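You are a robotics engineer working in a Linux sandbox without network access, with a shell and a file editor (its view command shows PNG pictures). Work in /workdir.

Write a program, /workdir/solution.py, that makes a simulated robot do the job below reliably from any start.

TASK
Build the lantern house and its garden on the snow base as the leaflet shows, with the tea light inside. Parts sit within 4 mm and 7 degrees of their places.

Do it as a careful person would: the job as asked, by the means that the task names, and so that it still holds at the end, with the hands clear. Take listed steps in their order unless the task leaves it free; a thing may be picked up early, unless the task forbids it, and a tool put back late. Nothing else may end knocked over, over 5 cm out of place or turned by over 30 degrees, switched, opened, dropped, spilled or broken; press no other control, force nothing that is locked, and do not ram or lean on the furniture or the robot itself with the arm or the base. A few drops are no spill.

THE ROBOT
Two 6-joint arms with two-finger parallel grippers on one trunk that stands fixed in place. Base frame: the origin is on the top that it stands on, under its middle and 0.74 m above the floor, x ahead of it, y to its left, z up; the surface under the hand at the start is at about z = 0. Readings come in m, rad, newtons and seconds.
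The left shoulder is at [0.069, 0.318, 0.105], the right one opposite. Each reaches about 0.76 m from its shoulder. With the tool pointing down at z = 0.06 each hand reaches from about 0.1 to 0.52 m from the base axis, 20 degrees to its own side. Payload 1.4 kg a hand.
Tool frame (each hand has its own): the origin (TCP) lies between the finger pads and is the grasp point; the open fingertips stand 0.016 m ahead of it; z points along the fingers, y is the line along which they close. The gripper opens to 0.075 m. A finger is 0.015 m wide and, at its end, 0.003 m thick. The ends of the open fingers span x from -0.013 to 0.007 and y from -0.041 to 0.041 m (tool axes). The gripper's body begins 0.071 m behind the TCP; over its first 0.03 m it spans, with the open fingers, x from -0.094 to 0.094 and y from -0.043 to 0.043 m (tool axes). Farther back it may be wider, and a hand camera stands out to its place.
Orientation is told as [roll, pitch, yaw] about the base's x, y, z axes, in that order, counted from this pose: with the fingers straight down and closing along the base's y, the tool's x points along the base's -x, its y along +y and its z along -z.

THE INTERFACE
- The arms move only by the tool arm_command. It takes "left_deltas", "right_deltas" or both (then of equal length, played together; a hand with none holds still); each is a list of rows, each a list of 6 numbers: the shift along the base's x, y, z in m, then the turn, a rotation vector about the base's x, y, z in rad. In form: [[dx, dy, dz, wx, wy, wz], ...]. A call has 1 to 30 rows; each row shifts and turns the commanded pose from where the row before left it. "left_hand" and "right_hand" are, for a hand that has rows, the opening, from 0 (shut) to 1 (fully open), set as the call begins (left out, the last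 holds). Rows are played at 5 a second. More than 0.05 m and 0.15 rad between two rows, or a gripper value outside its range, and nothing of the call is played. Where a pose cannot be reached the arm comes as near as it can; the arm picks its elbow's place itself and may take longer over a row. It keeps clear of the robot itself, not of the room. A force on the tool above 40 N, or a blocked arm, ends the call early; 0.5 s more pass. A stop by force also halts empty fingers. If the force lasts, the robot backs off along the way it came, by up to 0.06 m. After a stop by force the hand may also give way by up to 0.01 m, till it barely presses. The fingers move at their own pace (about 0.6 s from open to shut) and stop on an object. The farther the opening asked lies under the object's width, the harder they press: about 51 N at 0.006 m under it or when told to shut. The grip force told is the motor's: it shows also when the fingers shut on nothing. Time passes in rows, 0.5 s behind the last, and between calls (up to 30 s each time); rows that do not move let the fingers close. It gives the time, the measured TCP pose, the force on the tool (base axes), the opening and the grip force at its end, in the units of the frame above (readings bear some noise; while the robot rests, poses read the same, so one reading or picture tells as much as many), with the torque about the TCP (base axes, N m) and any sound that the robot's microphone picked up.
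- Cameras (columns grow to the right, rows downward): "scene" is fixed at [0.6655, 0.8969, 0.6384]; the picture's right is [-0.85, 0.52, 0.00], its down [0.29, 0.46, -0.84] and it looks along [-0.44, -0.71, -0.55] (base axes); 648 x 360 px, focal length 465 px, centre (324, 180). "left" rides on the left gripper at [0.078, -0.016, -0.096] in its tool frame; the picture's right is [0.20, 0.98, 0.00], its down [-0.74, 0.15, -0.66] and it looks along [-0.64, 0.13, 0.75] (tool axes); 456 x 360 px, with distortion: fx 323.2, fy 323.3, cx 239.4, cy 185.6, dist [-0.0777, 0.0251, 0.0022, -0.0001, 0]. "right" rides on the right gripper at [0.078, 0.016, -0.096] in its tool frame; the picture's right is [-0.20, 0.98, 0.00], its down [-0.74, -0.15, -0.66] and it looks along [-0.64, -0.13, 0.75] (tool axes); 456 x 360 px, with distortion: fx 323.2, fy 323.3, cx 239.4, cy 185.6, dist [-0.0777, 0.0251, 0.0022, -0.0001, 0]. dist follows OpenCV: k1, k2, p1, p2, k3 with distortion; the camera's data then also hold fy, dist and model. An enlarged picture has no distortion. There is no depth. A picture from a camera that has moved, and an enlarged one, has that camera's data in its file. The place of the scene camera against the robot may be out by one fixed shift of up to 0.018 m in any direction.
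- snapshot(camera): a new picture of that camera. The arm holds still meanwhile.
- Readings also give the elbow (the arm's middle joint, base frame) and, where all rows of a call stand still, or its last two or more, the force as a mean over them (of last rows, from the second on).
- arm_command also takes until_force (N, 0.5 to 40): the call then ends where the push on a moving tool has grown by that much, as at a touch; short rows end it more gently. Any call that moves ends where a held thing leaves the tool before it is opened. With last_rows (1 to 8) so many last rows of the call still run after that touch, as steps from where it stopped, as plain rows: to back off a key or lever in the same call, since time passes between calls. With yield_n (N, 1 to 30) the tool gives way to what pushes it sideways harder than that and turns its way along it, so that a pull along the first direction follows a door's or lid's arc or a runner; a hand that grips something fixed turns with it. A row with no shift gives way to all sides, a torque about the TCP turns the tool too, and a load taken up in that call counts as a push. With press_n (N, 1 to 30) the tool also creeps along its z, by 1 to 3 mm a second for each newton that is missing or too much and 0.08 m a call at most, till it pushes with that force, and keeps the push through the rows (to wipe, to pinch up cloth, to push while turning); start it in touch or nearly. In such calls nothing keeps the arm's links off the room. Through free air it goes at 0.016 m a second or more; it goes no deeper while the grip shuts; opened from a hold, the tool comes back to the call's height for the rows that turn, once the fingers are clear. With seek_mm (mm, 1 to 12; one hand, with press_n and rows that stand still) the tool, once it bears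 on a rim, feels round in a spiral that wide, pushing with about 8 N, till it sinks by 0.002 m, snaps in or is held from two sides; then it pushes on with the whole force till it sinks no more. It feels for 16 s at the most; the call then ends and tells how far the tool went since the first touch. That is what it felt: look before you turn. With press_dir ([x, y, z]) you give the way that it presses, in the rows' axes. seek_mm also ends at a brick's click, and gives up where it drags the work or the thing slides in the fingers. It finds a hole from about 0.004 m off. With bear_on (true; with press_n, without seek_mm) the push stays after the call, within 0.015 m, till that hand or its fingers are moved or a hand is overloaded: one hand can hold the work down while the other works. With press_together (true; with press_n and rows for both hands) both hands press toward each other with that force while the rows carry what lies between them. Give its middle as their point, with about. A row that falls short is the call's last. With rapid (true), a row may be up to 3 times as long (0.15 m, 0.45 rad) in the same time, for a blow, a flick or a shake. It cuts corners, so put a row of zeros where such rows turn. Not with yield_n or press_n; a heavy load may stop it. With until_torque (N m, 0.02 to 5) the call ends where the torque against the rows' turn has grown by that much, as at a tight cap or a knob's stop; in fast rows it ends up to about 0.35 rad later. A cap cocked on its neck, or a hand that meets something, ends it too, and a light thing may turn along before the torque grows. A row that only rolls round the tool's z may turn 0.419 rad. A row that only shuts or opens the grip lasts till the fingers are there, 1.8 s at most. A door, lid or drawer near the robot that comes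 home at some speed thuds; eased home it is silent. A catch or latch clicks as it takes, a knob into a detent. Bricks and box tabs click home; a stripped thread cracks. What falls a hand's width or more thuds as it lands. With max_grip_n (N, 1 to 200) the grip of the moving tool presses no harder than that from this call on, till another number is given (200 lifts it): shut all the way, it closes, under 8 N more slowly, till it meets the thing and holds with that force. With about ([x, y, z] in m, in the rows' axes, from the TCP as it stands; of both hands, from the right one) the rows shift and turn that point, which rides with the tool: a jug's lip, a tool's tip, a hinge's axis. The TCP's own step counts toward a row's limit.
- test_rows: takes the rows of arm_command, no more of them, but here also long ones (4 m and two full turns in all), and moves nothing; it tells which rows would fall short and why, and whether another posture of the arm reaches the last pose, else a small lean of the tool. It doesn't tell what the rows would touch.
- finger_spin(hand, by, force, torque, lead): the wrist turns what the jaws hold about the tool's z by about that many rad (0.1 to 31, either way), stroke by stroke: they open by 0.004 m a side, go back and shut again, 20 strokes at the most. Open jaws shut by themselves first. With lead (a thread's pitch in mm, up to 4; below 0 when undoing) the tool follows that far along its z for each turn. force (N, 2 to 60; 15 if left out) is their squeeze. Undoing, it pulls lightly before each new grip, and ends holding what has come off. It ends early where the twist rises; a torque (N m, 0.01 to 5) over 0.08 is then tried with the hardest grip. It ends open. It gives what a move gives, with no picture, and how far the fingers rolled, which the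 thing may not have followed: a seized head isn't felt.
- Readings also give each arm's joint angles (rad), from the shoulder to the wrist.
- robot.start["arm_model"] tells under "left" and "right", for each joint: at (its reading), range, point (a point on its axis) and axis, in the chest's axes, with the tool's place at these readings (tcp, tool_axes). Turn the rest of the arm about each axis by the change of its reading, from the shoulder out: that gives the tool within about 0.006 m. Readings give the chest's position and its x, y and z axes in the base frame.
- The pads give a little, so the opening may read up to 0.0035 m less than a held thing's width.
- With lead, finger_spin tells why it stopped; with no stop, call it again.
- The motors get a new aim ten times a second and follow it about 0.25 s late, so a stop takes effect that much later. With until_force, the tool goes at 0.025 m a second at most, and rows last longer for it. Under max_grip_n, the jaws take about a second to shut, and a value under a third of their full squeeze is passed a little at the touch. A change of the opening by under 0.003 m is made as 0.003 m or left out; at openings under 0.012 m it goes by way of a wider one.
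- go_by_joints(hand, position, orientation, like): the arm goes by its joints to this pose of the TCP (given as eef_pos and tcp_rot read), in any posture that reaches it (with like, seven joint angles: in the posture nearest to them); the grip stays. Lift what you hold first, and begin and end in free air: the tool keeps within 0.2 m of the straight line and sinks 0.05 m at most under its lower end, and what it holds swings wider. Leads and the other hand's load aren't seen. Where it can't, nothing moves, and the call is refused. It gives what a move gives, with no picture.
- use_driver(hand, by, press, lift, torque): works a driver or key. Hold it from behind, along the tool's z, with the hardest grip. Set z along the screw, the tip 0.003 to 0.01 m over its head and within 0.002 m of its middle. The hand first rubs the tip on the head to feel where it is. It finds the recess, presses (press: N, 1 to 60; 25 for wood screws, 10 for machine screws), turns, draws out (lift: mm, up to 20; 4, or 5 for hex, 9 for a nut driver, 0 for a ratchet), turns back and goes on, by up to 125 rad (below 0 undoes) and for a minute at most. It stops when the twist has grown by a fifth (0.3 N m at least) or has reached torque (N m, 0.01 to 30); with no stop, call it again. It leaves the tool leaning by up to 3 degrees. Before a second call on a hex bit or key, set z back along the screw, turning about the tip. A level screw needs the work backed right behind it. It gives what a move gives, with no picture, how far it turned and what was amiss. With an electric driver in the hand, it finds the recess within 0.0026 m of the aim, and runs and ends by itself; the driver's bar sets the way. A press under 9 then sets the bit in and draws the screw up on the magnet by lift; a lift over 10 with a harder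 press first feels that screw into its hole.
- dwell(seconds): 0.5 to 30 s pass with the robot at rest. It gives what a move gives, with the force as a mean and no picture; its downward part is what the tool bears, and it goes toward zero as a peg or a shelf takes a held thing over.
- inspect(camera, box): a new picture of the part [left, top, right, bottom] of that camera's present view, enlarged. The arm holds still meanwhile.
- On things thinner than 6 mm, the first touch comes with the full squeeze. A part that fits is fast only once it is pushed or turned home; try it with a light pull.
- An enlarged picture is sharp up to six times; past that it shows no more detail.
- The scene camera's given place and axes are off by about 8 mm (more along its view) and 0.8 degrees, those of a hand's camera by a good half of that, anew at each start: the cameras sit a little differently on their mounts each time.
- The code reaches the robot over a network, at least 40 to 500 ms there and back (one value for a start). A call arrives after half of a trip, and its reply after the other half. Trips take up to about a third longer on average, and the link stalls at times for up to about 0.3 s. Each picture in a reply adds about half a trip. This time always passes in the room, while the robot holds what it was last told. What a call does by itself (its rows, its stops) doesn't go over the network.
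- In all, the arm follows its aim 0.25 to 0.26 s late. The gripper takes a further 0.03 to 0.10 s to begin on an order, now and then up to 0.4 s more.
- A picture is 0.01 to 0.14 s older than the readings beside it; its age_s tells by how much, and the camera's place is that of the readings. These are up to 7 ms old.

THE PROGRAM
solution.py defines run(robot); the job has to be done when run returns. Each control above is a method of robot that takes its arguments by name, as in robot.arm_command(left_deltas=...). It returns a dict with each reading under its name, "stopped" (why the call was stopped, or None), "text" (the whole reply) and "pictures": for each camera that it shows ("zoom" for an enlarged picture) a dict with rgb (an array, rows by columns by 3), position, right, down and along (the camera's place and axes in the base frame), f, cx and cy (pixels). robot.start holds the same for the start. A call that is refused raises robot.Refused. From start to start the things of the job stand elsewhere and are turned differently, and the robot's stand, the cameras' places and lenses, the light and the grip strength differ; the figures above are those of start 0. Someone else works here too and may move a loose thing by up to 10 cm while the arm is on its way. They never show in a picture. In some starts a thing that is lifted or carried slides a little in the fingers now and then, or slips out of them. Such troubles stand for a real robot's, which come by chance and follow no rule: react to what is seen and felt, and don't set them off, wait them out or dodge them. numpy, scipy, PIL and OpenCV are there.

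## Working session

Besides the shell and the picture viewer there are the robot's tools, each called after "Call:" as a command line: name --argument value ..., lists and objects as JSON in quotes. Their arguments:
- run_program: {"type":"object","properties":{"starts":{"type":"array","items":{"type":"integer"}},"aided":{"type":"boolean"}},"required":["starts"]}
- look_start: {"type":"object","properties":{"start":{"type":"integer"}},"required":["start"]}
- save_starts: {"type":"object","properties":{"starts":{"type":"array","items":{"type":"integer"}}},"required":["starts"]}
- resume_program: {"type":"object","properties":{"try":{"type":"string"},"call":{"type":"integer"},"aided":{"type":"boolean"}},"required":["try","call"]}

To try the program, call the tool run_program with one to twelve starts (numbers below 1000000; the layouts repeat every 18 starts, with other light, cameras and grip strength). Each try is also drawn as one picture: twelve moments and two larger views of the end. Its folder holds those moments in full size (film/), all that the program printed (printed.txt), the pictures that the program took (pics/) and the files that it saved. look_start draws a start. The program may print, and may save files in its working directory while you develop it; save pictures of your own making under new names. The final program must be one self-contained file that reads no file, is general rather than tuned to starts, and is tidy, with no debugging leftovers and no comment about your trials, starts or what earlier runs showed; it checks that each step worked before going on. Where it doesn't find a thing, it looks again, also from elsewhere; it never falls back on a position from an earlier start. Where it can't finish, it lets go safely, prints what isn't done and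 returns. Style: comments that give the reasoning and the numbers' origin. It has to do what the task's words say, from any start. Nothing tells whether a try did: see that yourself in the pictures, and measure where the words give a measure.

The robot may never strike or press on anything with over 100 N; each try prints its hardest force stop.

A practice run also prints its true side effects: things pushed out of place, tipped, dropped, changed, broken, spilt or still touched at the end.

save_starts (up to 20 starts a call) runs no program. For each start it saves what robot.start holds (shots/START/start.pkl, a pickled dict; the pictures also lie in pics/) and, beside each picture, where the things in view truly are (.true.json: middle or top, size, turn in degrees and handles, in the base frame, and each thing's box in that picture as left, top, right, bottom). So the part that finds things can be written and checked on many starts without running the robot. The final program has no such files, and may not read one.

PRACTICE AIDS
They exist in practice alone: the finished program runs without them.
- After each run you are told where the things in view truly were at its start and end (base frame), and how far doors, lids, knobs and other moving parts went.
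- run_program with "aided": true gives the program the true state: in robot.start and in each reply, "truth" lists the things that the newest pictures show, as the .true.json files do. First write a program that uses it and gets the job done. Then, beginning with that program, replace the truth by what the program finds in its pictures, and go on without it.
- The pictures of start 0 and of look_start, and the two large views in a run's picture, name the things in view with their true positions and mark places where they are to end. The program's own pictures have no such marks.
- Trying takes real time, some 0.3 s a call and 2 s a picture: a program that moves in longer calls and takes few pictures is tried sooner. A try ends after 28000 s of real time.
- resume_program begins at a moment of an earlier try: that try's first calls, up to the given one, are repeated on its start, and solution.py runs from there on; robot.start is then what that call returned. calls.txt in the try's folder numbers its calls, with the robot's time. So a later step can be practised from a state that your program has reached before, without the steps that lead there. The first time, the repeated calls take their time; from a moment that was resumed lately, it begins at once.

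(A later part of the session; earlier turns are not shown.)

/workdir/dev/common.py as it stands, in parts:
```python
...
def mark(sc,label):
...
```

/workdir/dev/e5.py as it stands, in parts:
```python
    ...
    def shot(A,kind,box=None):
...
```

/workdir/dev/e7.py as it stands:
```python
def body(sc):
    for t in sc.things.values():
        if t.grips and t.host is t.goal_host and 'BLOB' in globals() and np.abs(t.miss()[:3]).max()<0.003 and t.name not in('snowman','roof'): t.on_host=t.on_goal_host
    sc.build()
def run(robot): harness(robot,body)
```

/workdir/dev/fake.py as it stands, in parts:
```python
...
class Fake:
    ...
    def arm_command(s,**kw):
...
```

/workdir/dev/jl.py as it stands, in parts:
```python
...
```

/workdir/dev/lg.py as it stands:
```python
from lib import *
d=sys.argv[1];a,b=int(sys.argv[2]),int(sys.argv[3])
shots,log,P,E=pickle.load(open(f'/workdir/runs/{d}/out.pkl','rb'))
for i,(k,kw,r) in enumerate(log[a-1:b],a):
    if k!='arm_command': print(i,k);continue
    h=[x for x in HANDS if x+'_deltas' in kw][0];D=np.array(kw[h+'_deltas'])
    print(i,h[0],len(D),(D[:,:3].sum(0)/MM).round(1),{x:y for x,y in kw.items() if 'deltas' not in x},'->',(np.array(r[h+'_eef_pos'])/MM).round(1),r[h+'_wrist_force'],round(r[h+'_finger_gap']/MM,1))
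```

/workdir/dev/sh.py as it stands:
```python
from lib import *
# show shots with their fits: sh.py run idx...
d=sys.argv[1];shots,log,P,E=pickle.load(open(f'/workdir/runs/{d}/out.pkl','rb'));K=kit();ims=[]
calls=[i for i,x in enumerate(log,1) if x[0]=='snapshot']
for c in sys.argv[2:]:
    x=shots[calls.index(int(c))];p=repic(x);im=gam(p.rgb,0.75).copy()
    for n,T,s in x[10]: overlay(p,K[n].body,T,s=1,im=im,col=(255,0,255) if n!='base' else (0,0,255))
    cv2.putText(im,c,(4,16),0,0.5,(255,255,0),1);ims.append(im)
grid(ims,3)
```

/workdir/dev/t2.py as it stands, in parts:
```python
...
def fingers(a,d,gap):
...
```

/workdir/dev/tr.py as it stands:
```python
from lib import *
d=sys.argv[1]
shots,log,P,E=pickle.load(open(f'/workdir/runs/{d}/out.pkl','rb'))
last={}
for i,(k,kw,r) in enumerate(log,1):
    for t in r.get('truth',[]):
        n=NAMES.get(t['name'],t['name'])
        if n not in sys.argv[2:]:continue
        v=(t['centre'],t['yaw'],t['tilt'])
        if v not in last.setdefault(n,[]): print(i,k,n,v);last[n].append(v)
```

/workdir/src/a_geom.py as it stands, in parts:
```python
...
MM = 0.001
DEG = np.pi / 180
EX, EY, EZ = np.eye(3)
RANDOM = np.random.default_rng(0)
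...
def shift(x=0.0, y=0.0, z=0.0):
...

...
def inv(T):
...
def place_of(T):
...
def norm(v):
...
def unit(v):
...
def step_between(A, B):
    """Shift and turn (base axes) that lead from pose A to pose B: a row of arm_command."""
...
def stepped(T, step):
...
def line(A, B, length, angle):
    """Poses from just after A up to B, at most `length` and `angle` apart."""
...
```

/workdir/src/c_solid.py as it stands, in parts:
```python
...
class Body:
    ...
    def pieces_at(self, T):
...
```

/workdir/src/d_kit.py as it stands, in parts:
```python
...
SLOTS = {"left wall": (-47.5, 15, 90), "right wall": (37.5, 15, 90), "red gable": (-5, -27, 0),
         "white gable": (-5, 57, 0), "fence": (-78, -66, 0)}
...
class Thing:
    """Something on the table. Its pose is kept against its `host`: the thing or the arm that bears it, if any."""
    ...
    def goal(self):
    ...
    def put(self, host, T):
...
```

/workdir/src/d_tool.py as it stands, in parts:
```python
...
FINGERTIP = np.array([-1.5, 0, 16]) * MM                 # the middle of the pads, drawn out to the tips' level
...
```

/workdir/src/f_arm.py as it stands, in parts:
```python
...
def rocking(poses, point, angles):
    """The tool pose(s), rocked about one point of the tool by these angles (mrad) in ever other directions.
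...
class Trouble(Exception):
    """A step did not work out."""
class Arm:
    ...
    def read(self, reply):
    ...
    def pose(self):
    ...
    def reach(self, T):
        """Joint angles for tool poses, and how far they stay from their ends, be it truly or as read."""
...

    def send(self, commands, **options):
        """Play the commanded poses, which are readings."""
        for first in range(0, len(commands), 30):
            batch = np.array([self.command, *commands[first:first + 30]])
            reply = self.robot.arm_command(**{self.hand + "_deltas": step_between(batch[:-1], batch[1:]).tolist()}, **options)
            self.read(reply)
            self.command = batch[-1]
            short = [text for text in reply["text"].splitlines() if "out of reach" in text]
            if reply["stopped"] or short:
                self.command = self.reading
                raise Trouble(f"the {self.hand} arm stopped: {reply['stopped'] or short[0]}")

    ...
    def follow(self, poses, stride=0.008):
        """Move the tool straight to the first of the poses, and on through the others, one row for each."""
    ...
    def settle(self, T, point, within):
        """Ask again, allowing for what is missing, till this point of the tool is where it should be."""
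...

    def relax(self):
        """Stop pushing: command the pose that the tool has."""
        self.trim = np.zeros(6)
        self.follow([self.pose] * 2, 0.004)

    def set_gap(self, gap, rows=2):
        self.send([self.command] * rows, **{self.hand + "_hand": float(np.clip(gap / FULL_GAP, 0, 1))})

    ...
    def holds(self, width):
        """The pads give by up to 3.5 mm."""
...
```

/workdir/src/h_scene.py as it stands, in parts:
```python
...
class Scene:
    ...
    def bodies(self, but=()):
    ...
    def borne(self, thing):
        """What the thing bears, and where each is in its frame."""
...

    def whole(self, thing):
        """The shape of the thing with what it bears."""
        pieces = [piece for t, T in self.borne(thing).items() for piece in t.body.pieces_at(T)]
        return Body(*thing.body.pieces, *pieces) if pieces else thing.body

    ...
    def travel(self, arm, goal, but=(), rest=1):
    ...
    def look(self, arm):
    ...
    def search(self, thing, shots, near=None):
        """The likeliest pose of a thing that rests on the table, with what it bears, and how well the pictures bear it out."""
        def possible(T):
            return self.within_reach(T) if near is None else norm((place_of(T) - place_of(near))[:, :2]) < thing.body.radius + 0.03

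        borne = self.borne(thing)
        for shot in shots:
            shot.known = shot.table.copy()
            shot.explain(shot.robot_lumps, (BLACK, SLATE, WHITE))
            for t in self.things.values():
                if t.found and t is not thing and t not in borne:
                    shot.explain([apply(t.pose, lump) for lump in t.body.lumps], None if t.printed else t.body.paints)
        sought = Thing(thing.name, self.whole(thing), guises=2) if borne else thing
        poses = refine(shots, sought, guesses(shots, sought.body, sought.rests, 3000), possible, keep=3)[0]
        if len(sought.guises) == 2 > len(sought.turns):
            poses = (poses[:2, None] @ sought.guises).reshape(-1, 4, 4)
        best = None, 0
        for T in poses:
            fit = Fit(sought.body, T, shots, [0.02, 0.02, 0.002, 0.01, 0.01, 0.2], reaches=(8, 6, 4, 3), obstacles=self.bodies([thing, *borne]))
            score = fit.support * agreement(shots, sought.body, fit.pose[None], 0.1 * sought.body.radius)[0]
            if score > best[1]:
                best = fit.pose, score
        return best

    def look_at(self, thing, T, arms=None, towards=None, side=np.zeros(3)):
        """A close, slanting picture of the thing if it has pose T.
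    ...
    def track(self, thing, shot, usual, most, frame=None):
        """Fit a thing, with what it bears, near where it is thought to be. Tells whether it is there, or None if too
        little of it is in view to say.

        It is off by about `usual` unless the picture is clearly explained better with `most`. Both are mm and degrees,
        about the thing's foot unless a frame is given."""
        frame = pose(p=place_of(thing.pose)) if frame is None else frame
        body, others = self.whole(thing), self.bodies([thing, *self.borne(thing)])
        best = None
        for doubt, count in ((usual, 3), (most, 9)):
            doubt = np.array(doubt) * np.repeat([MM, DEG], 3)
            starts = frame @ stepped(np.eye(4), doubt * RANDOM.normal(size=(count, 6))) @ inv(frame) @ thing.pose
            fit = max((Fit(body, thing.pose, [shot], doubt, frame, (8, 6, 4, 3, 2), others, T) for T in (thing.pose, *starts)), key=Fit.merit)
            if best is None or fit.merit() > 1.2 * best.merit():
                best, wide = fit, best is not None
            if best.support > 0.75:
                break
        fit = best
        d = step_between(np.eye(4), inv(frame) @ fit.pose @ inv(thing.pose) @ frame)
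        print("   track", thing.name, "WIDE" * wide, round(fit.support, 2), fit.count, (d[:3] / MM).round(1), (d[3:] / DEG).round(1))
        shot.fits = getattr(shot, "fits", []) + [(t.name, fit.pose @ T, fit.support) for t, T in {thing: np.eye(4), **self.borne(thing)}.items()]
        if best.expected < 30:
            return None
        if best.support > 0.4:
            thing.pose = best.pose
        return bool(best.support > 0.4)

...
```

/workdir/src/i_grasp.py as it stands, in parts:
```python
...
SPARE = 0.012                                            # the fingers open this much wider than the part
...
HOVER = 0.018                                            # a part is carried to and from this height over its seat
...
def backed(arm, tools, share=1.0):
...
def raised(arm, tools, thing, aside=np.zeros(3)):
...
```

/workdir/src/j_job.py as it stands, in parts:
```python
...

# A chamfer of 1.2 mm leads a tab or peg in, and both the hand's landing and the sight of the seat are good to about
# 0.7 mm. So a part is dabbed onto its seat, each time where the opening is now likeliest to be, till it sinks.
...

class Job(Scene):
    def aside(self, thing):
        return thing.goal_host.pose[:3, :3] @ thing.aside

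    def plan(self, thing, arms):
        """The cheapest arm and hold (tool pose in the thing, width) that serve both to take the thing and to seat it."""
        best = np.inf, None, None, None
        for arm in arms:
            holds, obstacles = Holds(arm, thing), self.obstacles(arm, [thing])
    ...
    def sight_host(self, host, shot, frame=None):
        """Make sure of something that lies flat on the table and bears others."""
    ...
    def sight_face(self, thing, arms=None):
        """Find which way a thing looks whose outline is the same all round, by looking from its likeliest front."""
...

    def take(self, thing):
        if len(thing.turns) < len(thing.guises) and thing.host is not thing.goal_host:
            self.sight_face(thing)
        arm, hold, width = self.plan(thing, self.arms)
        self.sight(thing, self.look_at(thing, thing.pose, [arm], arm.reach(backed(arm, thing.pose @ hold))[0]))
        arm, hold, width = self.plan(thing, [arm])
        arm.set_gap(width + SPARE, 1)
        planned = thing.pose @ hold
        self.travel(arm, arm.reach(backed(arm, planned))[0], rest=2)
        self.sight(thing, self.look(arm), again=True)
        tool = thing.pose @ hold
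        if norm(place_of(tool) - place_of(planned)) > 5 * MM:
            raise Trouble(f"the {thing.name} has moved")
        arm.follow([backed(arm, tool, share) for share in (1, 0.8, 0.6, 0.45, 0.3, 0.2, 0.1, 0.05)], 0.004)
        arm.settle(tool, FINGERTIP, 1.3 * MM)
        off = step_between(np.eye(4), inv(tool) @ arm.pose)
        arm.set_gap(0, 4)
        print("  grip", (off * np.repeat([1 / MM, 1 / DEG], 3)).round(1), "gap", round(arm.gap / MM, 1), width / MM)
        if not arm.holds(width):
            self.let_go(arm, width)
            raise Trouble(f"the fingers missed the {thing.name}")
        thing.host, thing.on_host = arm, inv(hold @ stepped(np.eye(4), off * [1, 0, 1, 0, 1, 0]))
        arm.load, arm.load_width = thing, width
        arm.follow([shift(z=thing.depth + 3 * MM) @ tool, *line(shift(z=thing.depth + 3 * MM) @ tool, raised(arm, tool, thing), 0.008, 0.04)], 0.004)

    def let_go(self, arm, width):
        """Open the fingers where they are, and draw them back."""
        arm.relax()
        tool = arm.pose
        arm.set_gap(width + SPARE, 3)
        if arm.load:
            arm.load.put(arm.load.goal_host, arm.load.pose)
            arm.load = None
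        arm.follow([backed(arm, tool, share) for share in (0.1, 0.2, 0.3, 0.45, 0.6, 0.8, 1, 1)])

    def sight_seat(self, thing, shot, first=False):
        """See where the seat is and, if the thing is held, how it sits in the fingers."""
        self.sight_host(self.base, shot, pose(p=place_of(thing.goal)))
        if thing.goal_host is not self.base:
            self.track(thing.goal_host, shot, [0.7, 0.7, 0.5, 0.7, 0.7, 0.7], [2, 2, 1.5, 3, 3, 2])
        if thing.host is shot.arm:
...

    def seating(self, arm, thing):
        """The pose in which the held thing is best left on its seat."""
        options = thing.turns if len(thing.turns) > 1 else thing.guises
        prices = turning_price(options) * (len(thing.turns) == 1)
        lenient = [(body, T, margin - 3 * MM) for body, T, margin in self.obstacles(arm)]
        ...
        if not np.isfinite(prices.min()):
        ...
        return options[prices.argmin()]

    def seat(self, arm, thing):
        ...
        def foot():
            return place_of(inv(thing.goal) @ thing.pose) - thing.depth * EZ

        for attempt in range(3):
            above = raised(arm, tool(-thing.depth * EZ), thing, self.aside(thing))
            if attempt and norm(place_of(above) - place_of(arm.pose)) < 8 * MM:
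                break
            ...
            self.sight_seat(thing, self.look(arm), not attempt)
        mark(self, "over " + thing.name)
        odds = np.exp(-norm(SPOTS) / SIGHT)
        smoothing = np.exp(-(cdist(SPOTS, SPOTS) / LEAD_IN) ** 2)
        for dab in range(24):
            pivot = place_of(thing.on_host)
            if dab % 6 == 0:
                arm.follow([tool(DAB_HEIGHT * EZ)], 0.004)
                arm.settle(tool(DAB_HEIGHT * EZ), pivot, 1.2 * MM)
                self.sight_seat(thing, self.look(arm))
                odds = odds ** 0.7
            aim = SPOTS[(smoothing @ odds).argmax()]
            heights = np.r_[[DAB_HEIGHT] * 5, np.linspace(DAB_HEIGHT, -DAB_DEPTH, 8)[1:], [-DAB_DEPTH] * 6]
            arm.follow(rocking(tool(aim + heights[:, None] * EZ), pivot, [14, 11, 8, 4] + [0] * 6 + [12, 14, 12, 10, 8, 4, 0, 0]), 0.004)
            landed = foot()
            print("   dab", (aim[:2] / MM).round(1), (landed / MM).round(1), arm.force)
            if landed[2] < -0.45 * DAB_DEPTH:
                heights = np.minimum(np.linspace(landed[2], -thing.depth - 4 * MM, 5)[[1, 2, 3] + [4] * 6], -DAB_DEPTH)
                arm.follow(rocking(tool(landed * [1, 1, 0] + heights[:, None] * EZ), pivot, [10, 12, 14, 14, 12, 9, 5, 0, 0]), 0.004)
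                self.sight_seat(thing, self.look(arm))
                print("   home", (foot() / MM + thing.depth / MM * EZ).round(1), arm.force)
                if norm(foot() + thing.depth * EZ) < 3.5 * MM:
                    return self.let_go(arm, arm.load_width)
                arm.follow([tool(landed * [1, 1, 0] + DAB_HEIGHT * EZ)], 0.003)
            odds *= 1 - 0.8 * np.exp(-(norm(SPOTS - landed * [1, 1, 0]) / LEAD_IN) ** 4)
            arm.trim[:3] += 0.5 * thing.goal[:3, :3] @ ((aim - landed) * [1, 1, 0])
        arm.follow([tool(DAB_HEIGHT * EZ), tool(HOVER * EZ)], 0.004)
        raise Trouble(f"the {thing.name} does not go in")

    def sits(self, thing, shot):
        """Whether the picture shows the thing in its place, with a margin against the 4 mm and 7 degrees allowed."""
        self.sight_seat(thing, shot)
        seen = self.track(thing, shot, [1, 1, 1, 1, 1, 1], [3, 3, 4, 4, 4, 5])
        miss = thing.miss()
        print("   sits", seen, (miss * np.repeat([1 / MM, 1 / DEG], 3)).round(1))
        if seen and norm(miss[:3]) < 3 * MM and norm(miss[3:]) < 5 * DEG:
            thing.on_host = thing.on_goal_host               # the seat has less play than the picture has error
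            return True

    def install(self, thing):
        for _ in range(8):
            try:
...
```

View /tmp/m0.png

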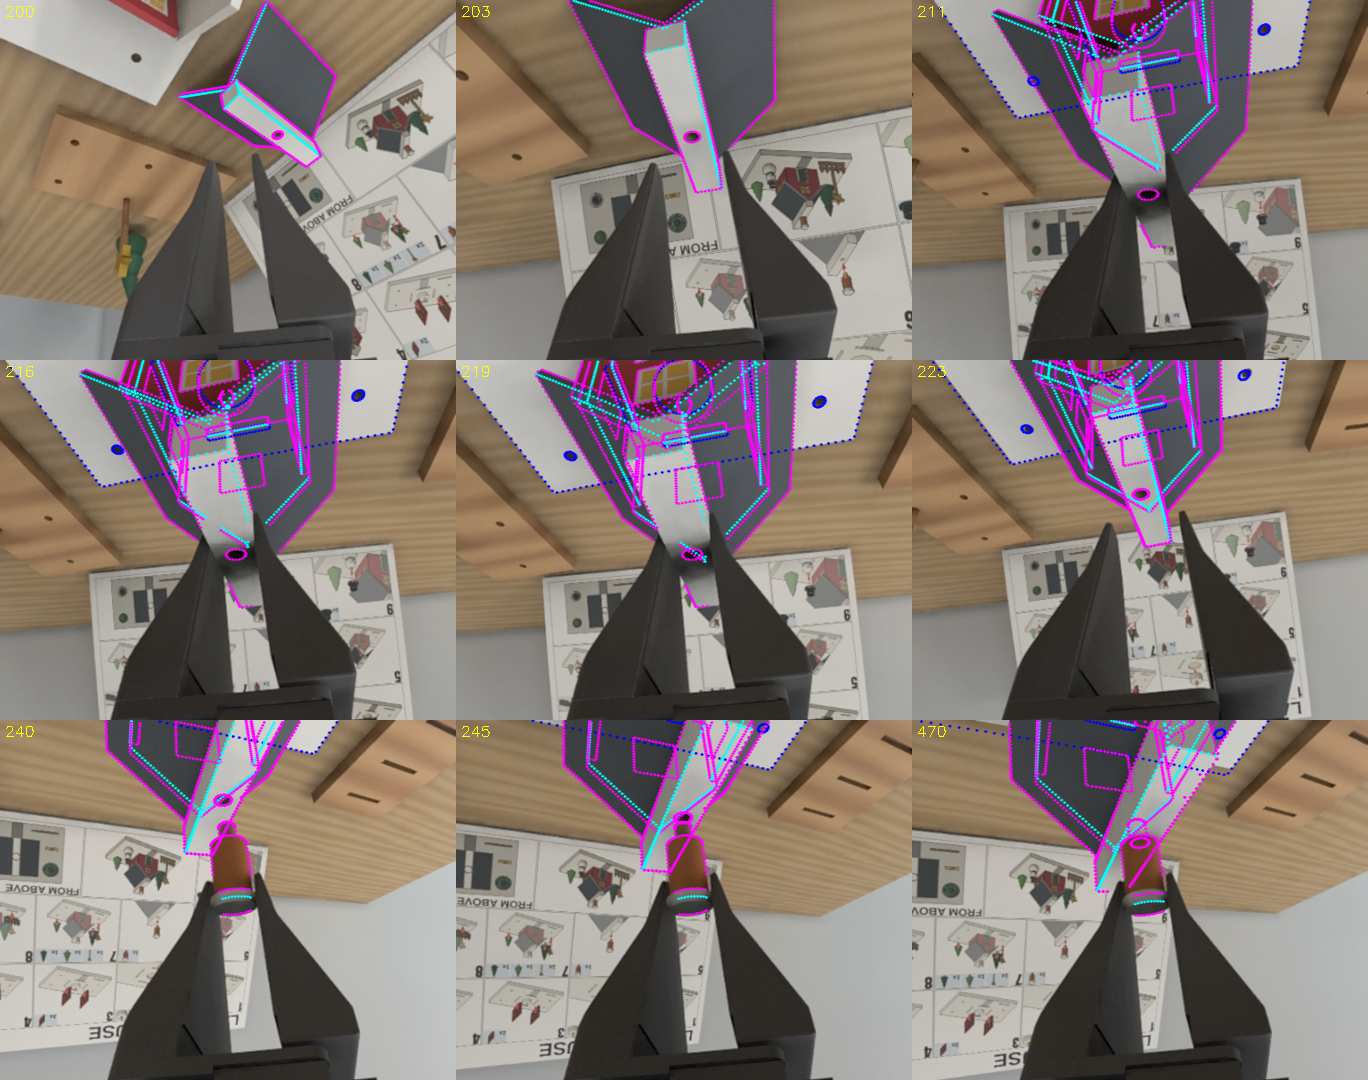

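```bash
cd /workdir && cat > dev/ed.py <<'E'
def sub(fn,a,b):
    fn='/workdir/src/'+fn;s=open(fn).read();assert s.count(a)==1,(fn,a,s.count(a));open(fn,'w').write(s.replace(a,b))
def between(fn,a,b,new):
    fn='/workdir/src/'+fn;s=open(fn).read();assert s.count(a)==1,(fn,a,s.count(a));i=s.index(a);j=s.index(b,i+1) if b else len(s);open(fn,'w').write(s[:i]+new+s[j:])
E
cd dev && python - <<'E'
from ed import *
between('f_arm.py','    def send(self','            short = [','''    def send(self, commands, **options):
        """Play the commanded poses, which are readings. The robot takes rows to four decimals, so each row makes up for
        the rounding of the one before."""
        for first in range(0, len(commands), 30):
            rows = []
            for command in commands[first:first + 30]:
                rows.append(step_between(self.command, command).round(4).tolist())
                self.command = stepped(self.command, rows[-1])
            reply = self.robot.arm_command(**{self.hand + "_deltas": rows}, **options)
            self.read(reply)
''')
between('f_arm.py','    def relax(self','    def set_gap','')
sub('h_scene.py','''    def whole(self, thing):
        """The shape of the thing with what it bears."""
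        pieces = [piece for t, T in self.borne(thing).items() for piece in t.body.pieces_at(T)]
''','''    def whole(self, thing, parts):
        """The shape of the thing with these of the parts that it bears."""
        pieces = [piece for t, T in self.borne(thing).items() if t in parts for piece in t.body.pieces_at(T)]
''')
sub('h_scene.py','Thing(thing.name, self.whole(thing), guises=2)','Thing(thing.name, self.whole(thing, borne), guises=2)')
sub('h_scene.py','''        body, others = self.whole(thing), self.bodies([thing, *self.borne(thing)])
''','''        plates = [t for t in self.borne(thing) if t.name in SLOTS]
        body, others = self.whole(thing, plates), self.bodies([thing, *plates])
''')
sub('h_scene.py','"""Fit a thing, with what it bears, near','"""Fit a thing, with the plates in its slots, near')
sub('h_scene.py','**self.borne(thing)}.items()]','**{t: t.on_host for t in plates}}.items()]')
between('j_job.py','# A chamfer of 1.2','class Job','''# A chamfer of 1.2 mm leads a tab or peg in, and the hand lands to about 0.7 mm. A picture tells a seat's place as well
# as that across the line of sight, but worse along it. So a part is dabbed onto its seat, each time where the mouth is
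# now likeliest to be, till it sinks; the height at which a dab is stopped tells what the picture could not.
LEAD_IN, ACROSS_SIGHT, ALONG_SIGHT, TOUCH = 1.2 * MM, 0.7 * MM, 2 * MM, 0.6 * MM
DAB_HEIGHT, DAB_DEPTH = 4 * MM, 4.5 * MM                 # the arm gives 2 mm a newton, so a dab that misses presses with 2 N
FRONT = -EY


''')
between('j_job.py','    def take(self','    def seating','''    def take(self, thing):
        if len(thing.turns) < len(thing.guises) and thing.host is not thing.goal_host:
            self.sight_face(thing)
        arm, hold, width = self.plan(thing, self.arms)
        self.sight(thing, self.look_at(thing, thing.pose, [arm], arm.reach(backed(arm, thing.pose @ hold))[0]))
        for _ in range(3):
            arm, hold, width = self.plan(thing, [arm])
            arm.set_gap(width + SPARE, 1)
            planned = thing.pose @ hold
            self.travel(arm, arm.reach(backed(arm, planned))[0], rest=2)
            self.sight(thing, self.look(arm), again=True)
            tool = thing.pose @ hold
            if norm(place_of(tool) - place_of(planned)) < 5 * MM:
                break
        else:
            raise Trouble(f"the {thing.name} does not stay put")
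        arm.follow([backed(arm, tool, share) for share in (1, 0.8, 0.6, 0.45, 0.3, 0.2, 0.1, 0.05)], 0.004)
        arm.settle(tool, FINGERTIP, 1.3 * MM)
        off = step_between(np.eye(4), inv(tool) @ arm.pose)
        arm.set_gap(0, 4)
        print("  grip", (off * np.repeat([1 / MM, 1 / DEG], 3)).round(1), "gap", round(arm.gap / MM, 1), width / MM)
        if not arm.holds(width):
            self.let_go(arm, width)
            raise Trouble(f"the fingers missed the {thing.name}")
        thing.host, thing.on_host = arm, inv(hold @ stepped(np.eye(4), off * [1, 0, 1, 0, 1, 0]))
        arm.load, arm.load_width = thing, width
        arm.follow([shift(z=thing.depth + 3 * MM) @ tool, *line(shift(z=thing.depth + 3 * MM) @ tool, raised(arm, tool, thing), 0.008, 0.04)], 0.004)

    def let_go(self, arm, width):
        """Stop pushing, open the fingers where they are, and draw them back."""
        tool = arm.pose
        arm.follow([tool] * 2, 0.004)
        arm.set_gap(width + SPARE, 3)
        arm.load = None
        arm.follow([backed(arm, tool, share) for share in (0.1, 0.2, 0.3, 0.45, 0.6, 0.8, 1, 1)])

    def sight_seat(self, thing, shot, first=False):
        """See where the seat is and, if the thing is held, how it sits in the fingers."""
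        self.sight_host(self.base, shot, pose(p=place_of(thing.goal)))
        if thing.goal_host is not self.base:
            self.track(thing.goal_host, shot, [1.5, 1.5, 1, 0.5, 0.5, 0.5], [3, 3, 2, 3, 3, 2])
        if thing.host is shot.arm:
            usual = [1.5, 0.5, 1.5, 1.5, 0.6, 0.5] if first else [0.4, 0.3, 0.4, 0.3, 0.3, 0.3]
            self.track(thing, shot, usual, [4, 1, 4, 2, 7, 2], shot.arm.pose)

''')
between('j_job.py','        mark(self, "over "','    def sits','''        mark(self, "over " + thing.name)
        sight = unit(place_of(inv(thing.goal) @ arm.pose @ arm.mount) - thing.depth * EZ)
        mouths = RANDOM.standard_t(4, (3000, 4)) @ np.vstack([ACROSS_SIGHT * np.eye(3), ALONG_SIGHT * sight])
        nearness = np.exp(-(cdist(mouths[:500, :2], mouths[:, :2]) / LEAD_IN) ** 2)
        odds, first_place = np.ones(len(mouths)), None
        wobbly = thing.goal_host is not self.base
        for dab in range(18):
            aim = np.r_[mouths[(nearness @ odds).argmax(), :2], np.average(mouths[:, 2], weights=odds)]
            if wobbly or dab % 6 == 0:
                arm.follow([tool(aim + DAB_HEIGHT * EZ)], 0.004)
                arm.settle(tool(aim + DAB_HEIGHT * EZ), place_of(thing.on_host), 1.2 * MM)
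                self.sight_seat(thing, self.look(arm))
                first_place = place_of(thing.goal) if first_place is None else first_place
            lower(aim, np.r_[[DAB_HEIGHT] * 4, np.linspace(DAB_HEIGHT, -DAB_DEPTH, 7), [-DAB_DEPTH] * 5],
                  [14, 11, 8, 4, 0, 0, 0, 0, 10, 12, 12, 10, 7, 4, 0, 0])
            landed = foot()
            print("   dab", (aim / MM).round(1), (landed / MM).round(1), arm.force)
            pressed = DAB_DEPTH
            while pressed < thing.depth + 2 * MM and foot()[2] < aim[2] - pressed + 0.55 * DAB_DEPTH:
                pressed += DAB_DEPTH
                lower(np.r_[landed[:2], aim[2]], -np.minimum(pressed - np.r_[3, 1.5, [0] * 6] * MM, thing.depth + 4 * MM), [10, 12, 14, 12, 9, 5, 0, 0])
                print("     on", (foot() / MM).round(1), arm.force)
            drift = (place_of(thing.goal) - first_place) @ thing.goal[:3, :3] * [1, 1, 0]
            if wobbly and norm(drift) > 1.5 * MM:
                print("     back", (drift / MM).round(1))
                lower(foot() - drift, np.full(6, -3 * MM), [10, 12, 9, 5, 0, 0])
            if foot()[2] < aim[2] - 0.6 * thing.depth:
                self.sight_seat(thing, self.look(arm))
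                print("   home", ((foot() - aim + thing.depth * EZ) / MM).round(1), arm.force)
                if norm(foot() - aim + thing.depth * EZ) < 3.5 * MM:
                    self.let_go(arm, arm.load_width)
                    return thing.put(thing.goal_host, thing.goal @ guise)
            if foot()[2] < aim[2] - DAB_DEPTH:
                arm.follow([tool(np.r_[foot()[:2], aim[2] + DAB_HEIGHT])], 0.003)
            odds *= 1 - 0.8 * np.exp(-(norm(mouths[:, :2] - landed[:2]) / LEAD_IN) ** 4)
            odds *= (1 + ((mouths[:, 2] - landed[2] - 0.3 * MM) / TOUCH) ** 2) ** (-2 / (1 + dab))
            arm.trim[:3] += 0.5 * thing.goal[:3, :3] @ ((aim - landed) * [1, 1, 0])
        arm.follow([tool(aim + DAB_HEIGHT * EZ), tool(HOVER * EZ)], 0.004)
        raise Trouble(f"the {thing.name} does not go in")

''')
sub('j_job.py','''            return place_of(inv(thing.goal) @ thing.pose) - thing.depth * EZ
''','''            return place_of(inv(thing.goal) @ thing.pose) - thing.depth * EZ

        def lower(place, heights, angles):
            arm.follow(rocking(tool(place + heights[:, None] * EZ), place_of(thing.on_host), angles), 0.004)
''')
E
cd /workdir && python dev/blob.py 023_start1 'chimney' && dev/build.sh dev/common.py /tmp/blob.py dev/e7.py; head -3 runs/023_start1/calls.txt;  grep -n "^22[1-5] " runs/023_start1/calls.txt
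```

```text
call 223
1847 solution.py
1 6.6 s arm_command
2 13.6 s arm_command
3 15.4 s arm_command
221:221 619.5 s arm_command
222:222 622.0 s arm_command
223:223 622.4 s snapshot
224:224 628.1 s arm_command
225:225 628.5 s snapshot
```

Call:
resume_program --try "023_start1" --call 223 --aided true

```text
start 1: the program ran to its end; ended at 934 s after 98 calls; force stops 0; side effects: lh chimney is still touched; picture: runs/024_start1/film.png
truly, at the start (base frame, m): snow base middle [0.281, -0.147, 0.01], turned -85.0 degrees; battery tea light middle [0.246, -0.409, 0.019], turned 32.0 degrees; red door gable middle [0.338, 0.096, 0.066], turned -90.0 degrees; white back gable middle [0.393, 0.097, 0.066], turned -90.0 degrees; side wall middle [0.228, 0.096, 0.043], turned -90.0 degrees; side wall middle [0.283, 0.096, 0.043], turned -90.0 degrees; picket fence middle [0.173, 0.095, 0.029], turned -90.0 degrees; grey roof middle [0.455, -0.2, 0.04], turned 87.0 degrees; orange chimney middle [0.102, -0.104, 0.021], turned -180.0 degrees; tall fir tree middle [0.471, -0.489, 0.055], turned -111.0 degrees; small fir tree middle [0.2, -0.343, 0.038], turned 96.0 degrees; wooden snowman middle [0.292, -0.555, 0.038], turned -66.0 degrees; star post middle [0.422, -0.41, 0.063], turned -84.0 degrees; black top hat middle [0.188, -0.495, 0.009], turned 141.0 degrees; wall block middle [0.288, 0.096, 0.008], turned -90.0 degrees; garden block middle [0.419, -0.376, 0.008], turned -84.0 degrees
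truly, at the end (base frame, m): snow base middle [0.281, -0.147, 0.01], turned -85.0 degrees; red door gable middle [0.254, -0.144, 0.07], turned -85.0 degrees; white back gable middle [0.409, -0.127, 0.014], turned -83.0 degrees; side wall middle [0.292, -0.101, 0.047], turned -175.0 degrees; picket fence middle [0.173, 0.095, 0.029], turned -90.0 degrees; grey roof middle [0.312, -0.137, 0.103], turned 95.0 degrees; orange chimney middle [0.309, -0.137, 0.182], turned 169.0 degrees; tall fir tree middle [0.471, -0.489, 0.055], turned -111.0 degrees; small fir tree middle [0.2, -0.343, 0.038], turned 96.0 degrees; wooden snowman middle [0.292, -0.555, 0.038], turned -66.0 degrees; star post middle [0.422, -0.41, 0.063], turned -84.0 degrees; black top hat middle [0.188, -0.495, 0.009], turned 141.0 degrees; wall block middle [0.288, 0.096, 0.008], turned -90.0 degrees; garden block middle [0.419, -0.376, 0.008], turned -84.0 degrees; lantern house leaflet middle [0.646, -0.16, 0.133], turned -90.0 degrees
.2 -0.6] [ 3.   0.5 -1.2] [0.8 0.3 1.9]
   track base  0.69 11 [-0.6  2.3  0.4] [ 0.1 -0.   0.2]
   track roof  0.91 165 [ 2.1 -0.2 -0.2] [-0.1  0.3  0.1]
   track chimney  0.77 74 [ 0.  0. -0.] [ 0.  0. -0.]
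   dab [ 0.5  0.2 -0.7] [ 2.7  0.3 -1.1] [-0.2 -0.1  0.3]
     back [ 3.8 -0.1 -0. ]
   track base  0.67 10 [-0.4  2.4  0.4] [ 0.1 -0.   0.1]
   track roof  0.93 168 [ 1.8 -0.  -0.2] [-0.   0.3 -0.1]
   track chimney  0.72 69 [-0.  0.  0.] [ 0. -0. -0.]
   dab [ 0.5  0.2 -0.7] [ 3.1  0.2 -1.4] [0.5 0.  0.8]
     back [ 5.9 -0.3 -0. ]
   track base  0.69 11 [-1.   2.8  0.4] [0.1 0.  0.2]
   track roof  0.92 165 [-0.3  0.7 -0.6] [ 0.2  0.3 -0.1]
   track chimney  0.7 67 [-0. -0.  0.] [ 0.  -0.1 -0. ]
   dab [ 0.5  0.2 -0.8] [ 2.9  0.2 -1.1] [0.9 0.8 1.9]
     back [ 5.9  0.2 -0. ]
   track base  0.67 10 [-0.8  2.5  0.4] [0.1 0.  0.2]
   track roof WIDE 0.92 160 [ -4.8  -1.5 -10.7] [-0.3  4.3 -0.5]
   track chimney  0.82 79 [ 0. -0. -0.] [-0.  0.  0.]
   dab [ 0.5  0.2 -0.8] [ 1.2  1.1 -2.3] [-0.2 -0.3  0.1]
     back [ 6.2 -0.8 -0. ]
   track base  0.42 27 [-1.4  2.2  0.5] [ 0.1 -0.   0.3]
   track roof  0.93 166 [ 1.1 -1.9 -2.1] [-1.  -0.  -0.2]
   track chimney  0.74 71 [ 0.  0. -0.] [-0.  0.  0.]
   dab [ 0.2 -0.  -0.8] [ 0.2  0.6 -2. ] [-0.7  0.6  0.8]
     back [ 6.   0.9 -0. ]
   track base  0.32 34 [ 0.1 -0.7  0.1] [ 0.1 -0.   0.1]
the base is not where it was; trying again
find base 0.1 0.14 [-0.003 -0.002 -0.001]
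   track base  0.18 16 [2.9 4.5 1.3] [ 0.2 -0.1 -0. ]
the base is not where it was; trying again
find base 0.1 0.13 [-0.002 -0.002 -0.001]
   track base  0.19 15 [1.6 4.4 1. ] [ 0.1 -0.   0.1]
the base is not where it was; trying again
find base 0.1 0.14 [-0.001 -0.003 -0.   ]
   track base WIDE 0.26 19 [2.9 6.3 0.1] [-0.2  0.   0.5]
the base is not where it was; trying again
find base 0.1 0.15 [-0.003 -0.003 -0.001]
   track base WIDE 0.26 16 [3.6 5.9 0.2] [-0.   0.   0.4]
the base is not where it was; trying again
find base 0.1 0.03 [-0.037 -0.005 -0.001]
find base 0.11 0.15 [ 0.004 -0.    -0.006]
   track base  0.21 16 [0.1 3.3 0.6] [ 0.1 -0.   0.1]
the base is not where it was; trying again
find base 0.05 0.12 [-0.005 -0.003 -0.001]
   track base  0.19 15 [-0.1  3.9  0.8] [ 0.2 -0.   0. ]
the base is not where it was; trying again
find base 0.1 0.14 [-0.002 -0.003  0.001]
   track base  0.19 15 [0.8 3.  0.8] [ 0.2 -0.1 -0. ]
the base is not where it was; trying again
TROUBLE the chimney is not in its place
cpu 78 calls 321 pics 29
```

```bash
cd /workdir/dev && head -40 ../runs/024_start1/printed.txt | cut -c1-130; python tr.py 024_start1 roof 'red gable' 'white gable' chimney | cut -c1-100 | awk '$1>232' | head -70; python jl.py 024_start1 right 236 270
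```

```text
# mark chimney 223
  plan right 1.1 (0, -30)
   track chimney  0.77 96 [ 1.7  3.5 -0.6] [-0.  0.  0.]
  plan right 1.1 (0, -30)
   track chimney  0.78 105 [1.9 1.9 1. ] [-0.1  0.1 -0. ]
  grip [-0.6  0.   0.5  0.   0.1  0.2] gap 19.2 20.8
   track base  0.67 12 [-0.5  2.3  0.3] [ 0.1 -0.   0.2]
   track roof WIDE 0.54 92 [-1.6  2.6  4.1] [ 0.5 -4.8  1. ]
   track chimney WIDE 0.75 72 [ 0.7 -0.2 -0.4] [ 0.3 -3.7 -0.1]
   track base  0.72 13 [-0.5  2.7  0.4] [ 0.1 -0.   0.2]
   track roof WIDE 0.91 181 [16.5  1.2  2.4] [-0.  -0.6  0.1]
   track chimney  0.82 79 [ 0. -0. -0.] [ 0.  0. -0.]
   track base  0.62 10 [-0.1  2.1  0.4] [ 0.1 -0.   0.1]
   track roof  0.92 167 [ 1.3 -0.3 -0.6] [ 0.1  0.1 -0.2]
   track chimney  0.82 79 [ 0. -0.  0.] [-0. -0.  0.]
# mark over chimney 239
   track base  0.67 10 [-1.   2.7  0.4] [0.1 0.  0.2]
   track roof  0.92 166 [-0.3  1.  -0.2] [-0.  -0.   0.2]
   track chimney  0.71 68 [-0.  0.  0.] [ 0. -0. -0.]
   dab [-0. -0.  0.] [ 2.4  1.6 -1. ] [0.1 0.5 1.1]
   track base  0.62 10 [-1.   2.7  0.4] [0.1 0.  0.2]
   track roof  0.9 165 [ 1.3  0.  -0.2] [-0.2  0.1  0. ]
   track chimney  0.72 69 [ 0.  0. -0.] [ 0.  0. -0.]
   dab [ 0.5  0.2 -0.6] [ 3.   0.5 -1.2] [0.8 0.3 1.9]
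   track base  0.69 11 [-0.6  2.3  0.4] [ 0.1 -0.   0.2]
   track roof  0.91 165 [ 2.1 -0.2 -0.2] [-0.1  0.3  0.1]
   track chimney  0.77 74 [ 0.  0. -0.] [ 0.  0. -0.]
   dab [ 0.5  0.2 -0.7] [ 2.7  0.3 -1.1] [-0.2 -0.1  0.3]
     back [ 3.8 -0.1 -0. ]
   track base  0.67 10 [-0.4  2.4  0.4] [ 0.1 -0.   0.1]
   track roof  0.93 168 [ 1.8 -0.  -0.2] [-0.   0.3 -0.1]
   track chimney  0.72 69 [-0.  0.  0.] [ 0. -0. -0.]
   dab [ 0.5  0.2 -0.7] [ 3.1  0.2 -1.4] [0.5 0.  0.8]
     back [ 5.9 -0.3 -0. ]
   track base  0.69 11 [-1.   2.8  0.4] [0.1 0.  0.2]
   track roof  0.92 165 [-0.3  0.7 -0.6] [ 0.2  0.3 -0.1]
   track chimney  0.7 67 [-0. -0.  0.] [ 0.  -0.1 -0. ]
   dab [ 0.5  0.2 -0.8] [ 2.9  0.2 -1.1] [0.9 0.8 1.9]
     back [ 5.9  0.2 -0. ]
   track base  0.67 10 [-0.8  2.5  0.4] [0.1 0.  0.2]
233 arm_command chimney ([0.102, -0.104, 0.049], -176.0, 0)
234 arm_command chimney ([0.294, -0.142, 0.19], 168.0, 0)
236 arm_command chimney ([0.286, -0.139, 0.193], 169.0, 2)
238 arm_command chimney ([0.297, -0.139, 0.194], 169.0, 2)
240 arm_command chimney ([0.3, -0.139, 0.179], 169.0, 2)
241 arm_command chimney ([0.3, -0.139, 0.18], 169.0, 3)
242 arm_command chimney ([0.3, -0.14, 0.182], 169.0, 3)
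243 arm_command chimney ([0.301, -0.141, 0.182], 169.0, 3)
245 arm_command red gable ([0.256, -0.144, 0.07], -85.0, 2)
245 arm_command white gable ([0.353, -0.134, 0.079], -85.0, 13)
245 arm_command roof ([0.311, -0.138, 0.117], 96.0, 5)
245 arm_command chimney ([0.303, -0.138, 0.178], 169.0, 3)
246 arm_command red gable ([0.255, -0.144, 0.07], -85.0, 2)
246 arm_command white gable ([0.352, -0.134, 0.079], -85.0, 13)
246 arm_command roof ([0.31, -0.138, 0.117], 96.0, 5)
246 arm_command chimney ([0.301, -0.14, 0.181], 170.0, 3)
247 arm_command chimney ([0.3, -0.139, 0.181], 170.0, 3)
248 arm_command chimney ([0.301, -0.139, 0.182], 170.0, 3)
250 arm_command white gable ([0.354, -0.134, 0.078], -85.0, 15)
250 arm_command roof ([0.312, -0.138, 0.117], 96.0, 5)
250 arm_command chimney ([0.305, -0.138, 0.177], 169.0, 4)
251 arm_command chimney ([0.302, -0.14, 0.18], 170.0, 3)
252 arm_command chimney ([0.301, -0.139, 0.181], 170.0, 3)
253 arm_command chimney ([0.302, -0.139, 0.181], 170.0, 3)
255 arm_command red gable ([0.256, -0.144, 0.07], -85.0, 3)
255 arm_command white gable ([0.356, -0.134, 0.078], -85.0, 17)
255 arm_command roof ([0.314, -0.138, 0.117], 96.0, 4)
255 arm_command chimney ([0.308, -0.139, 0.177], 169.0, 3)
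256 arm_command chimney ([0.308, -0.139, 0.177], 170.0, 4)
257 arm_command chimney ([0.305, -0.14, 0.179], 170.0, 3)
258 arm_command chimney ([0.304, -0.139, 0.18], 170.0, 2)
259 arm_command chimney ([0.304, -0.139, 0.182], 170.0, 2)
260 arm_command chimney ([0.305, -0.138, 0.181], 170.0, 3)
262 arm_command white gable ([0.358, -0.133, 0.077], -85.0, 18)
262 arm_command roof ([0.315, -0.138, 0.116], 96.0, 4)
262 arm_command chimney ([0.31, -0.138, 0.177], 170.0, 3)
263 arm_command white gable ([0.357, -0.133, 0.077], -85.0, 18)
263 arm_command roof ([0.314, -0.138, 0.116], 96.0, 4)
263 arm_command chimney ([0.308, -0.138, 0.177], 170.0, 3)
264 arm_command chimney ([0.307, -0.139, 0.182], 170.0, 3)
265 arm_command chimney ([0.307, -0.139, 0.182], 170.0, 2)
267 arm_command white gable ([0.359, -0.133, 0.077], -85.0, 20)
267 arm_command roof ([0.316, -0.137, 0.116], 96.0, 4)
267 arm_command chimney ([0.31, -0.138, 0.176], 170.0, 3)
268 arm_command white gable ([0.358, -0.133, 0.077], -85.0, 19)
269 arm_command red gable ([0.254, -0.144, 0.07], -85.0, 0)
269 arm_command white gable ([0.408, -0.127, 0.014], -83.0, 101)
269 arm_command roof ([0.312, -0.139, 0.106], 95.0, 0)
269 arm_command chimney ([0.306, -0.14, 0.181], 170.0, 2)
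270 arm_command white gable ([0.409, -0.127, 0.014], -83.0, 101)
270 arm_command chimney ([0.306, -0.139, 0.18], 170.0, 2)
271 arm_command chimney ([0.307, -0.138, 0.181], 170.0, 2)
273 arm_command roof ([0.312, -0.138, 0.104], 95.0, 0)
273 arm_command chimney ([0.311, -0.138, 0.165], 169.0, 2)
274 arm_command roof ([0.312, -0.138, 0.104], 95.0, 1)
274 arm_command chimney ([0.309, -0.137, 0.165], 169.0, 2)
275 arm_command chimney ([0.31, -0.14, 0.171], 169.0, 3)
276 arm_command chimney ([0.31, -0.139, 0.171], 169.0, 3)
278 arm_command roof ([0.312, -0.137, 0.103], 95.0, 2)
278 arm_command chimney ([0.31, -0.137, 0.164], 169.0, 3)
279 arm_command chimney ([0.308, -0.137, 0.164], 169.0, 2)
280 arm_command chimney ([0.309, -0.138, 0.169], 169.0, 3)
281 arm_command chimney ([0.31, -0.138, 0.169], 169.0, 3)
283 arm_command chimney ([0.315, -0.288, 0.729], 81.0, 101)
286 arm_command chimney ([0.309, -0.136, 0.18], 169.0, 4)
288 arm_command chimney ([0.313, -0.288, 0.73], 81.0, 101)
291 arm_command chimney ([0.309, -0.136, 0.182], 169.0, 3)
296 arm_command chimney ([0.309, -0.137, 0.181], 169.0, 4)
298 arm_command chimney ([0.314, -0.288, 0.729], 81.0, 101)
301 arm_command chimney ([0.31, -0.136, 0.181], 169.0, 3)
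236  4 q   623  -253  1721  1145  1568    44 | lag    -7    -3    -7     9     0    -6 | mm     0    -3     2 | F [0.0, 0.1, 0.0]
238  4 q   600  -219  1691  1138  1565    23 | lag   -11     5   -14     1    -5   -12 | mm     4    -1     3 | F [-1.0, -0.5, 0.1]
240  4 q   594  -226  1756  1081  1564    18 | lag    -8    -6    -5     2    -6    -6 | mm     1    -1     3 | F [1.6, 1.4, 1.3]
241  8 q   595  -230  1758  1077  1566    24 | lag    -8    -2    -7     6    -7   -12 | mm     1    -2     2 | F [0.4, 0.0, 0.9]
242  8 q   592  -231  1751  1085  1563    16 | lag   -12    -3    -5     2   -10   -12 | mm     1    -2     2 | F [0.0, -0.4, 0.5]
243  8 q   587  -235  1755  1080  1556    11 | lag   -10     0    -9     5    -7   -10 | mm     2    -2     3 | F [-0.2, -1.1, -0.5]
245 16 q   592  -243  1786  1043  1560    10 | lag   -12     2     0     9    -9    -9 | mm    -0    -3    -1 | F [0.1, 0.5, 1.1]
246  2 q   589  -238  1765  1071  1557     9 | lag    -9     0   -13    12    -6    -8 | mm     1    -2     3 | F [-0.9, -0.5, -2.6]
247  8 q   590  -234  1757  1080  1556    12 | lag    -9    -4    -4     2    -5   -11 | mm     1    -2     2 | F [1.0, 0.0, -0.1]
248  8 q   594  -230  1753  1079  1560    12 | lag   -13    -6    -4     3    -6   -11 | mm     1    -3     3 | F [0.2, -0.4, 1.3]
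250 16 q   590  -239  1785  1039  1566     8 | lag   -12     4    -1    10   -12   -10 | mm    -0    -3    -2 | F [0.8, 0.3, 1.9]
251  3 q   591  -240  1772  1062  1565     9 | lag   -10     6   -23    20   -10    -8 | mm     1    -1     4 | F [-0.1, -1.0, -1.3]
252  8 q   592  -233  1756  1077  1559    10 | lag   -11    -1    -8     6    -4    -9 | mm     1    -2     2 | F [0.2, 0.4, 0.0]
253  8 q   587  -222  1748  1082  1560    10 | lag    -8    -5    -5     3    -4    -9 | mm     1    -2     3 | F [0.4, -0.3, -1.2]
255 16 q   582  -226  1773  1043  1561     5 | lag   -11     5    -1    10   -10   -11 | mm    -0    -3    -2 | F [-0.2, -0.1, 0.3]
256  6 q   584  -228  1776  1041  1561     3 | lag    -9     4    -5    17    -9    -6 | mm    -2    -3    -1 | F [-0.8, 0.3, 0.5]
257  2 q   584  -221  1754  1072  1562     5 | lag   -10     3   -19    15    -9    -8 | mm     1    -1     4 | F [0.5, -1.8, -1.0]
258  8 q   585  -215  1745  1081  1558     8 | lag   -10    -3   -10     7    -6   -11 | mm     1    -2     3 | F [-0.4, -0.7, -0.1]
259  8 q   584  -216  1741  1082  1555     5 | lag   -11     2   -12     7    -5   -11 | mm     2    -2     3 | F [0.0, 0.5, -0.5]
260  8 q   583  -208  1735  1083  1556     2 | lag   -11    -2    -9     6    -6    -9 | mm     1    -2     3 | F [0.1, 1.0, 0.0]
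262 16 q   576  -207  1757  1051  1556    -2 | lag   -12     3    -1     8   -11   -10 | mm     0    -2    -1 | F [0.5, 0.0, 0.8]
263  6 q   582  -215  1763  1052  1560     3 | lag   -11     1    -3    12   -12    -8 | mm    -1    -2    -0 | F [0.0, -0.1, 1.4]
264  2 q   579  -207  1733  1081  1559     1 | lag   -11     4   -15    12   -13    -9 | mm     1    -1     3 | F [-2.5, -1.5, -4.6]
265  8 q   578  -201  1727  1088  1552    -0 | lag   -10    -1    -8     6    -5    -8 | mm     1    -2     3 | F [0.5, 0.0, 0.0]
267 16 q   574  -210  1760  1048  1552     0 | lag   -10     4    -3    13   -11    -8 | mm    -1    -2    -1 | F [0.9, 0.8, 1.9]
268  6 q   579  -217  1767  1046  1552     4 | lag    -9     1    -5    21    -9    -7 | mm    -2    -3    -0 | F [-0.1, 0.0, 0.5]
269  2 q   579  -205  1733  1086  1553     6 | lag   -11     2   -12     8   -11   -11 | mm     1    -2     3 | F [-2.5, -1.4, -3.0]
270  8 q   576  -201  1729  1090  1546     6 | lag    -9    -2    -8     4    -4   -12 | mm     1    -2     3 | F [0.5, 0.6, 0.6]
```

```bash
cd /workdir/dev && python tr.py 024_start1 roof 'red gable' 'white gable' base | cut -c1-100 | head -12; python lg.py 024_start1 224 236; python sh.py 024_start1 225 228 235
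```

```text
224 arm_command base ([0.281, -0.147, 0.01], -85.0, 0)
224 arm_command red gable ([0.254, -0.144, 0.07], -85.0, 1)
224 arm_command white gable ([0.351, -0.134, 0.079], -85.0, 11)
224 arm_command roof ([0.308, -0.139, 0.118], 96.0, 5)
245 arm_command red gable ([0.256, -0.144, 0.07], -85.0, 2)
245 arm_command white gable ([0.353, -0.134, 0.079], -85.0, 13)
245 arm_command roof ([0.311, -0.138, 0.117], 96.0, 5)
246 arm_command red gable ([0.255, -0.144, 0.07], -85.0, 2)
246 arm_command white gable ([0.352, -0.134, 0.079], -85.0, 13)
246 arm_command roof ([0.31, -0.138, 0.117], 96.0, 5)
250 arm_command white gable ([0.354, -0.134, 0.078], -85.0, 15)
250 arm_command roof ([0.312, -0.138, 0.117], 96.0, 5)
224 r 13 [-253.3   -7.4  -45.3] {} -> [  25.3 -142.7  153. ] [-0.4, -0.5, 0.7] 30.3
225 snapshot
226 r 1 [0. 0. 0.] {'right_hand': 0.4373333333333334} -> [  25.5 -142.8  152.7] [-0.9, 0.1, 0.6] 33.3
227 r 12 [ 51.6  21.2 -66.1] {} -> [  75.3 -123.5   86. ] [-0.2, -1.0, 0.7] 33.3
228 snapshot
229 r 8 [ 17.   20.2 -40.2] {} -> [  93.3 -102.7   46.9] [-0.5, 0.1, 0.5] 33.3
230 r 8 [ 0.8  0.9 -2.1] {} -> [  93.  -102.5   42.1] [-0.1, 0.8, 0.1] 33.3
231 r 8 [ 1.  -1.3  2.3] {} -> [  94.9 -103.8   45.3] [-0.6, 1.5, 1.2] 33.3
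232 r 4 [0. 0. 0.] {'right_hand': 0.0} -> [  94.9 -103.8   45.2] [-0.4, -0.8, 0.5] 19.2
233 r 6 [ 0.   0.2 29.5] {} -> [  94.6 -103.9   72.7] [-0.1, -0.5, -0.5] 18.9
234 r 13 [197.3 -36.8 137.8] {} -> [ 291.3 -141.7  213.1] [-0.1, 0.4, -0.8] 18.9
235 snapshot
236 r 4 [-10.9   2.    3.1] {} -> [ 281.7 -137.7  216. ] [0.0, 0.1, 0.0] 18.9
```

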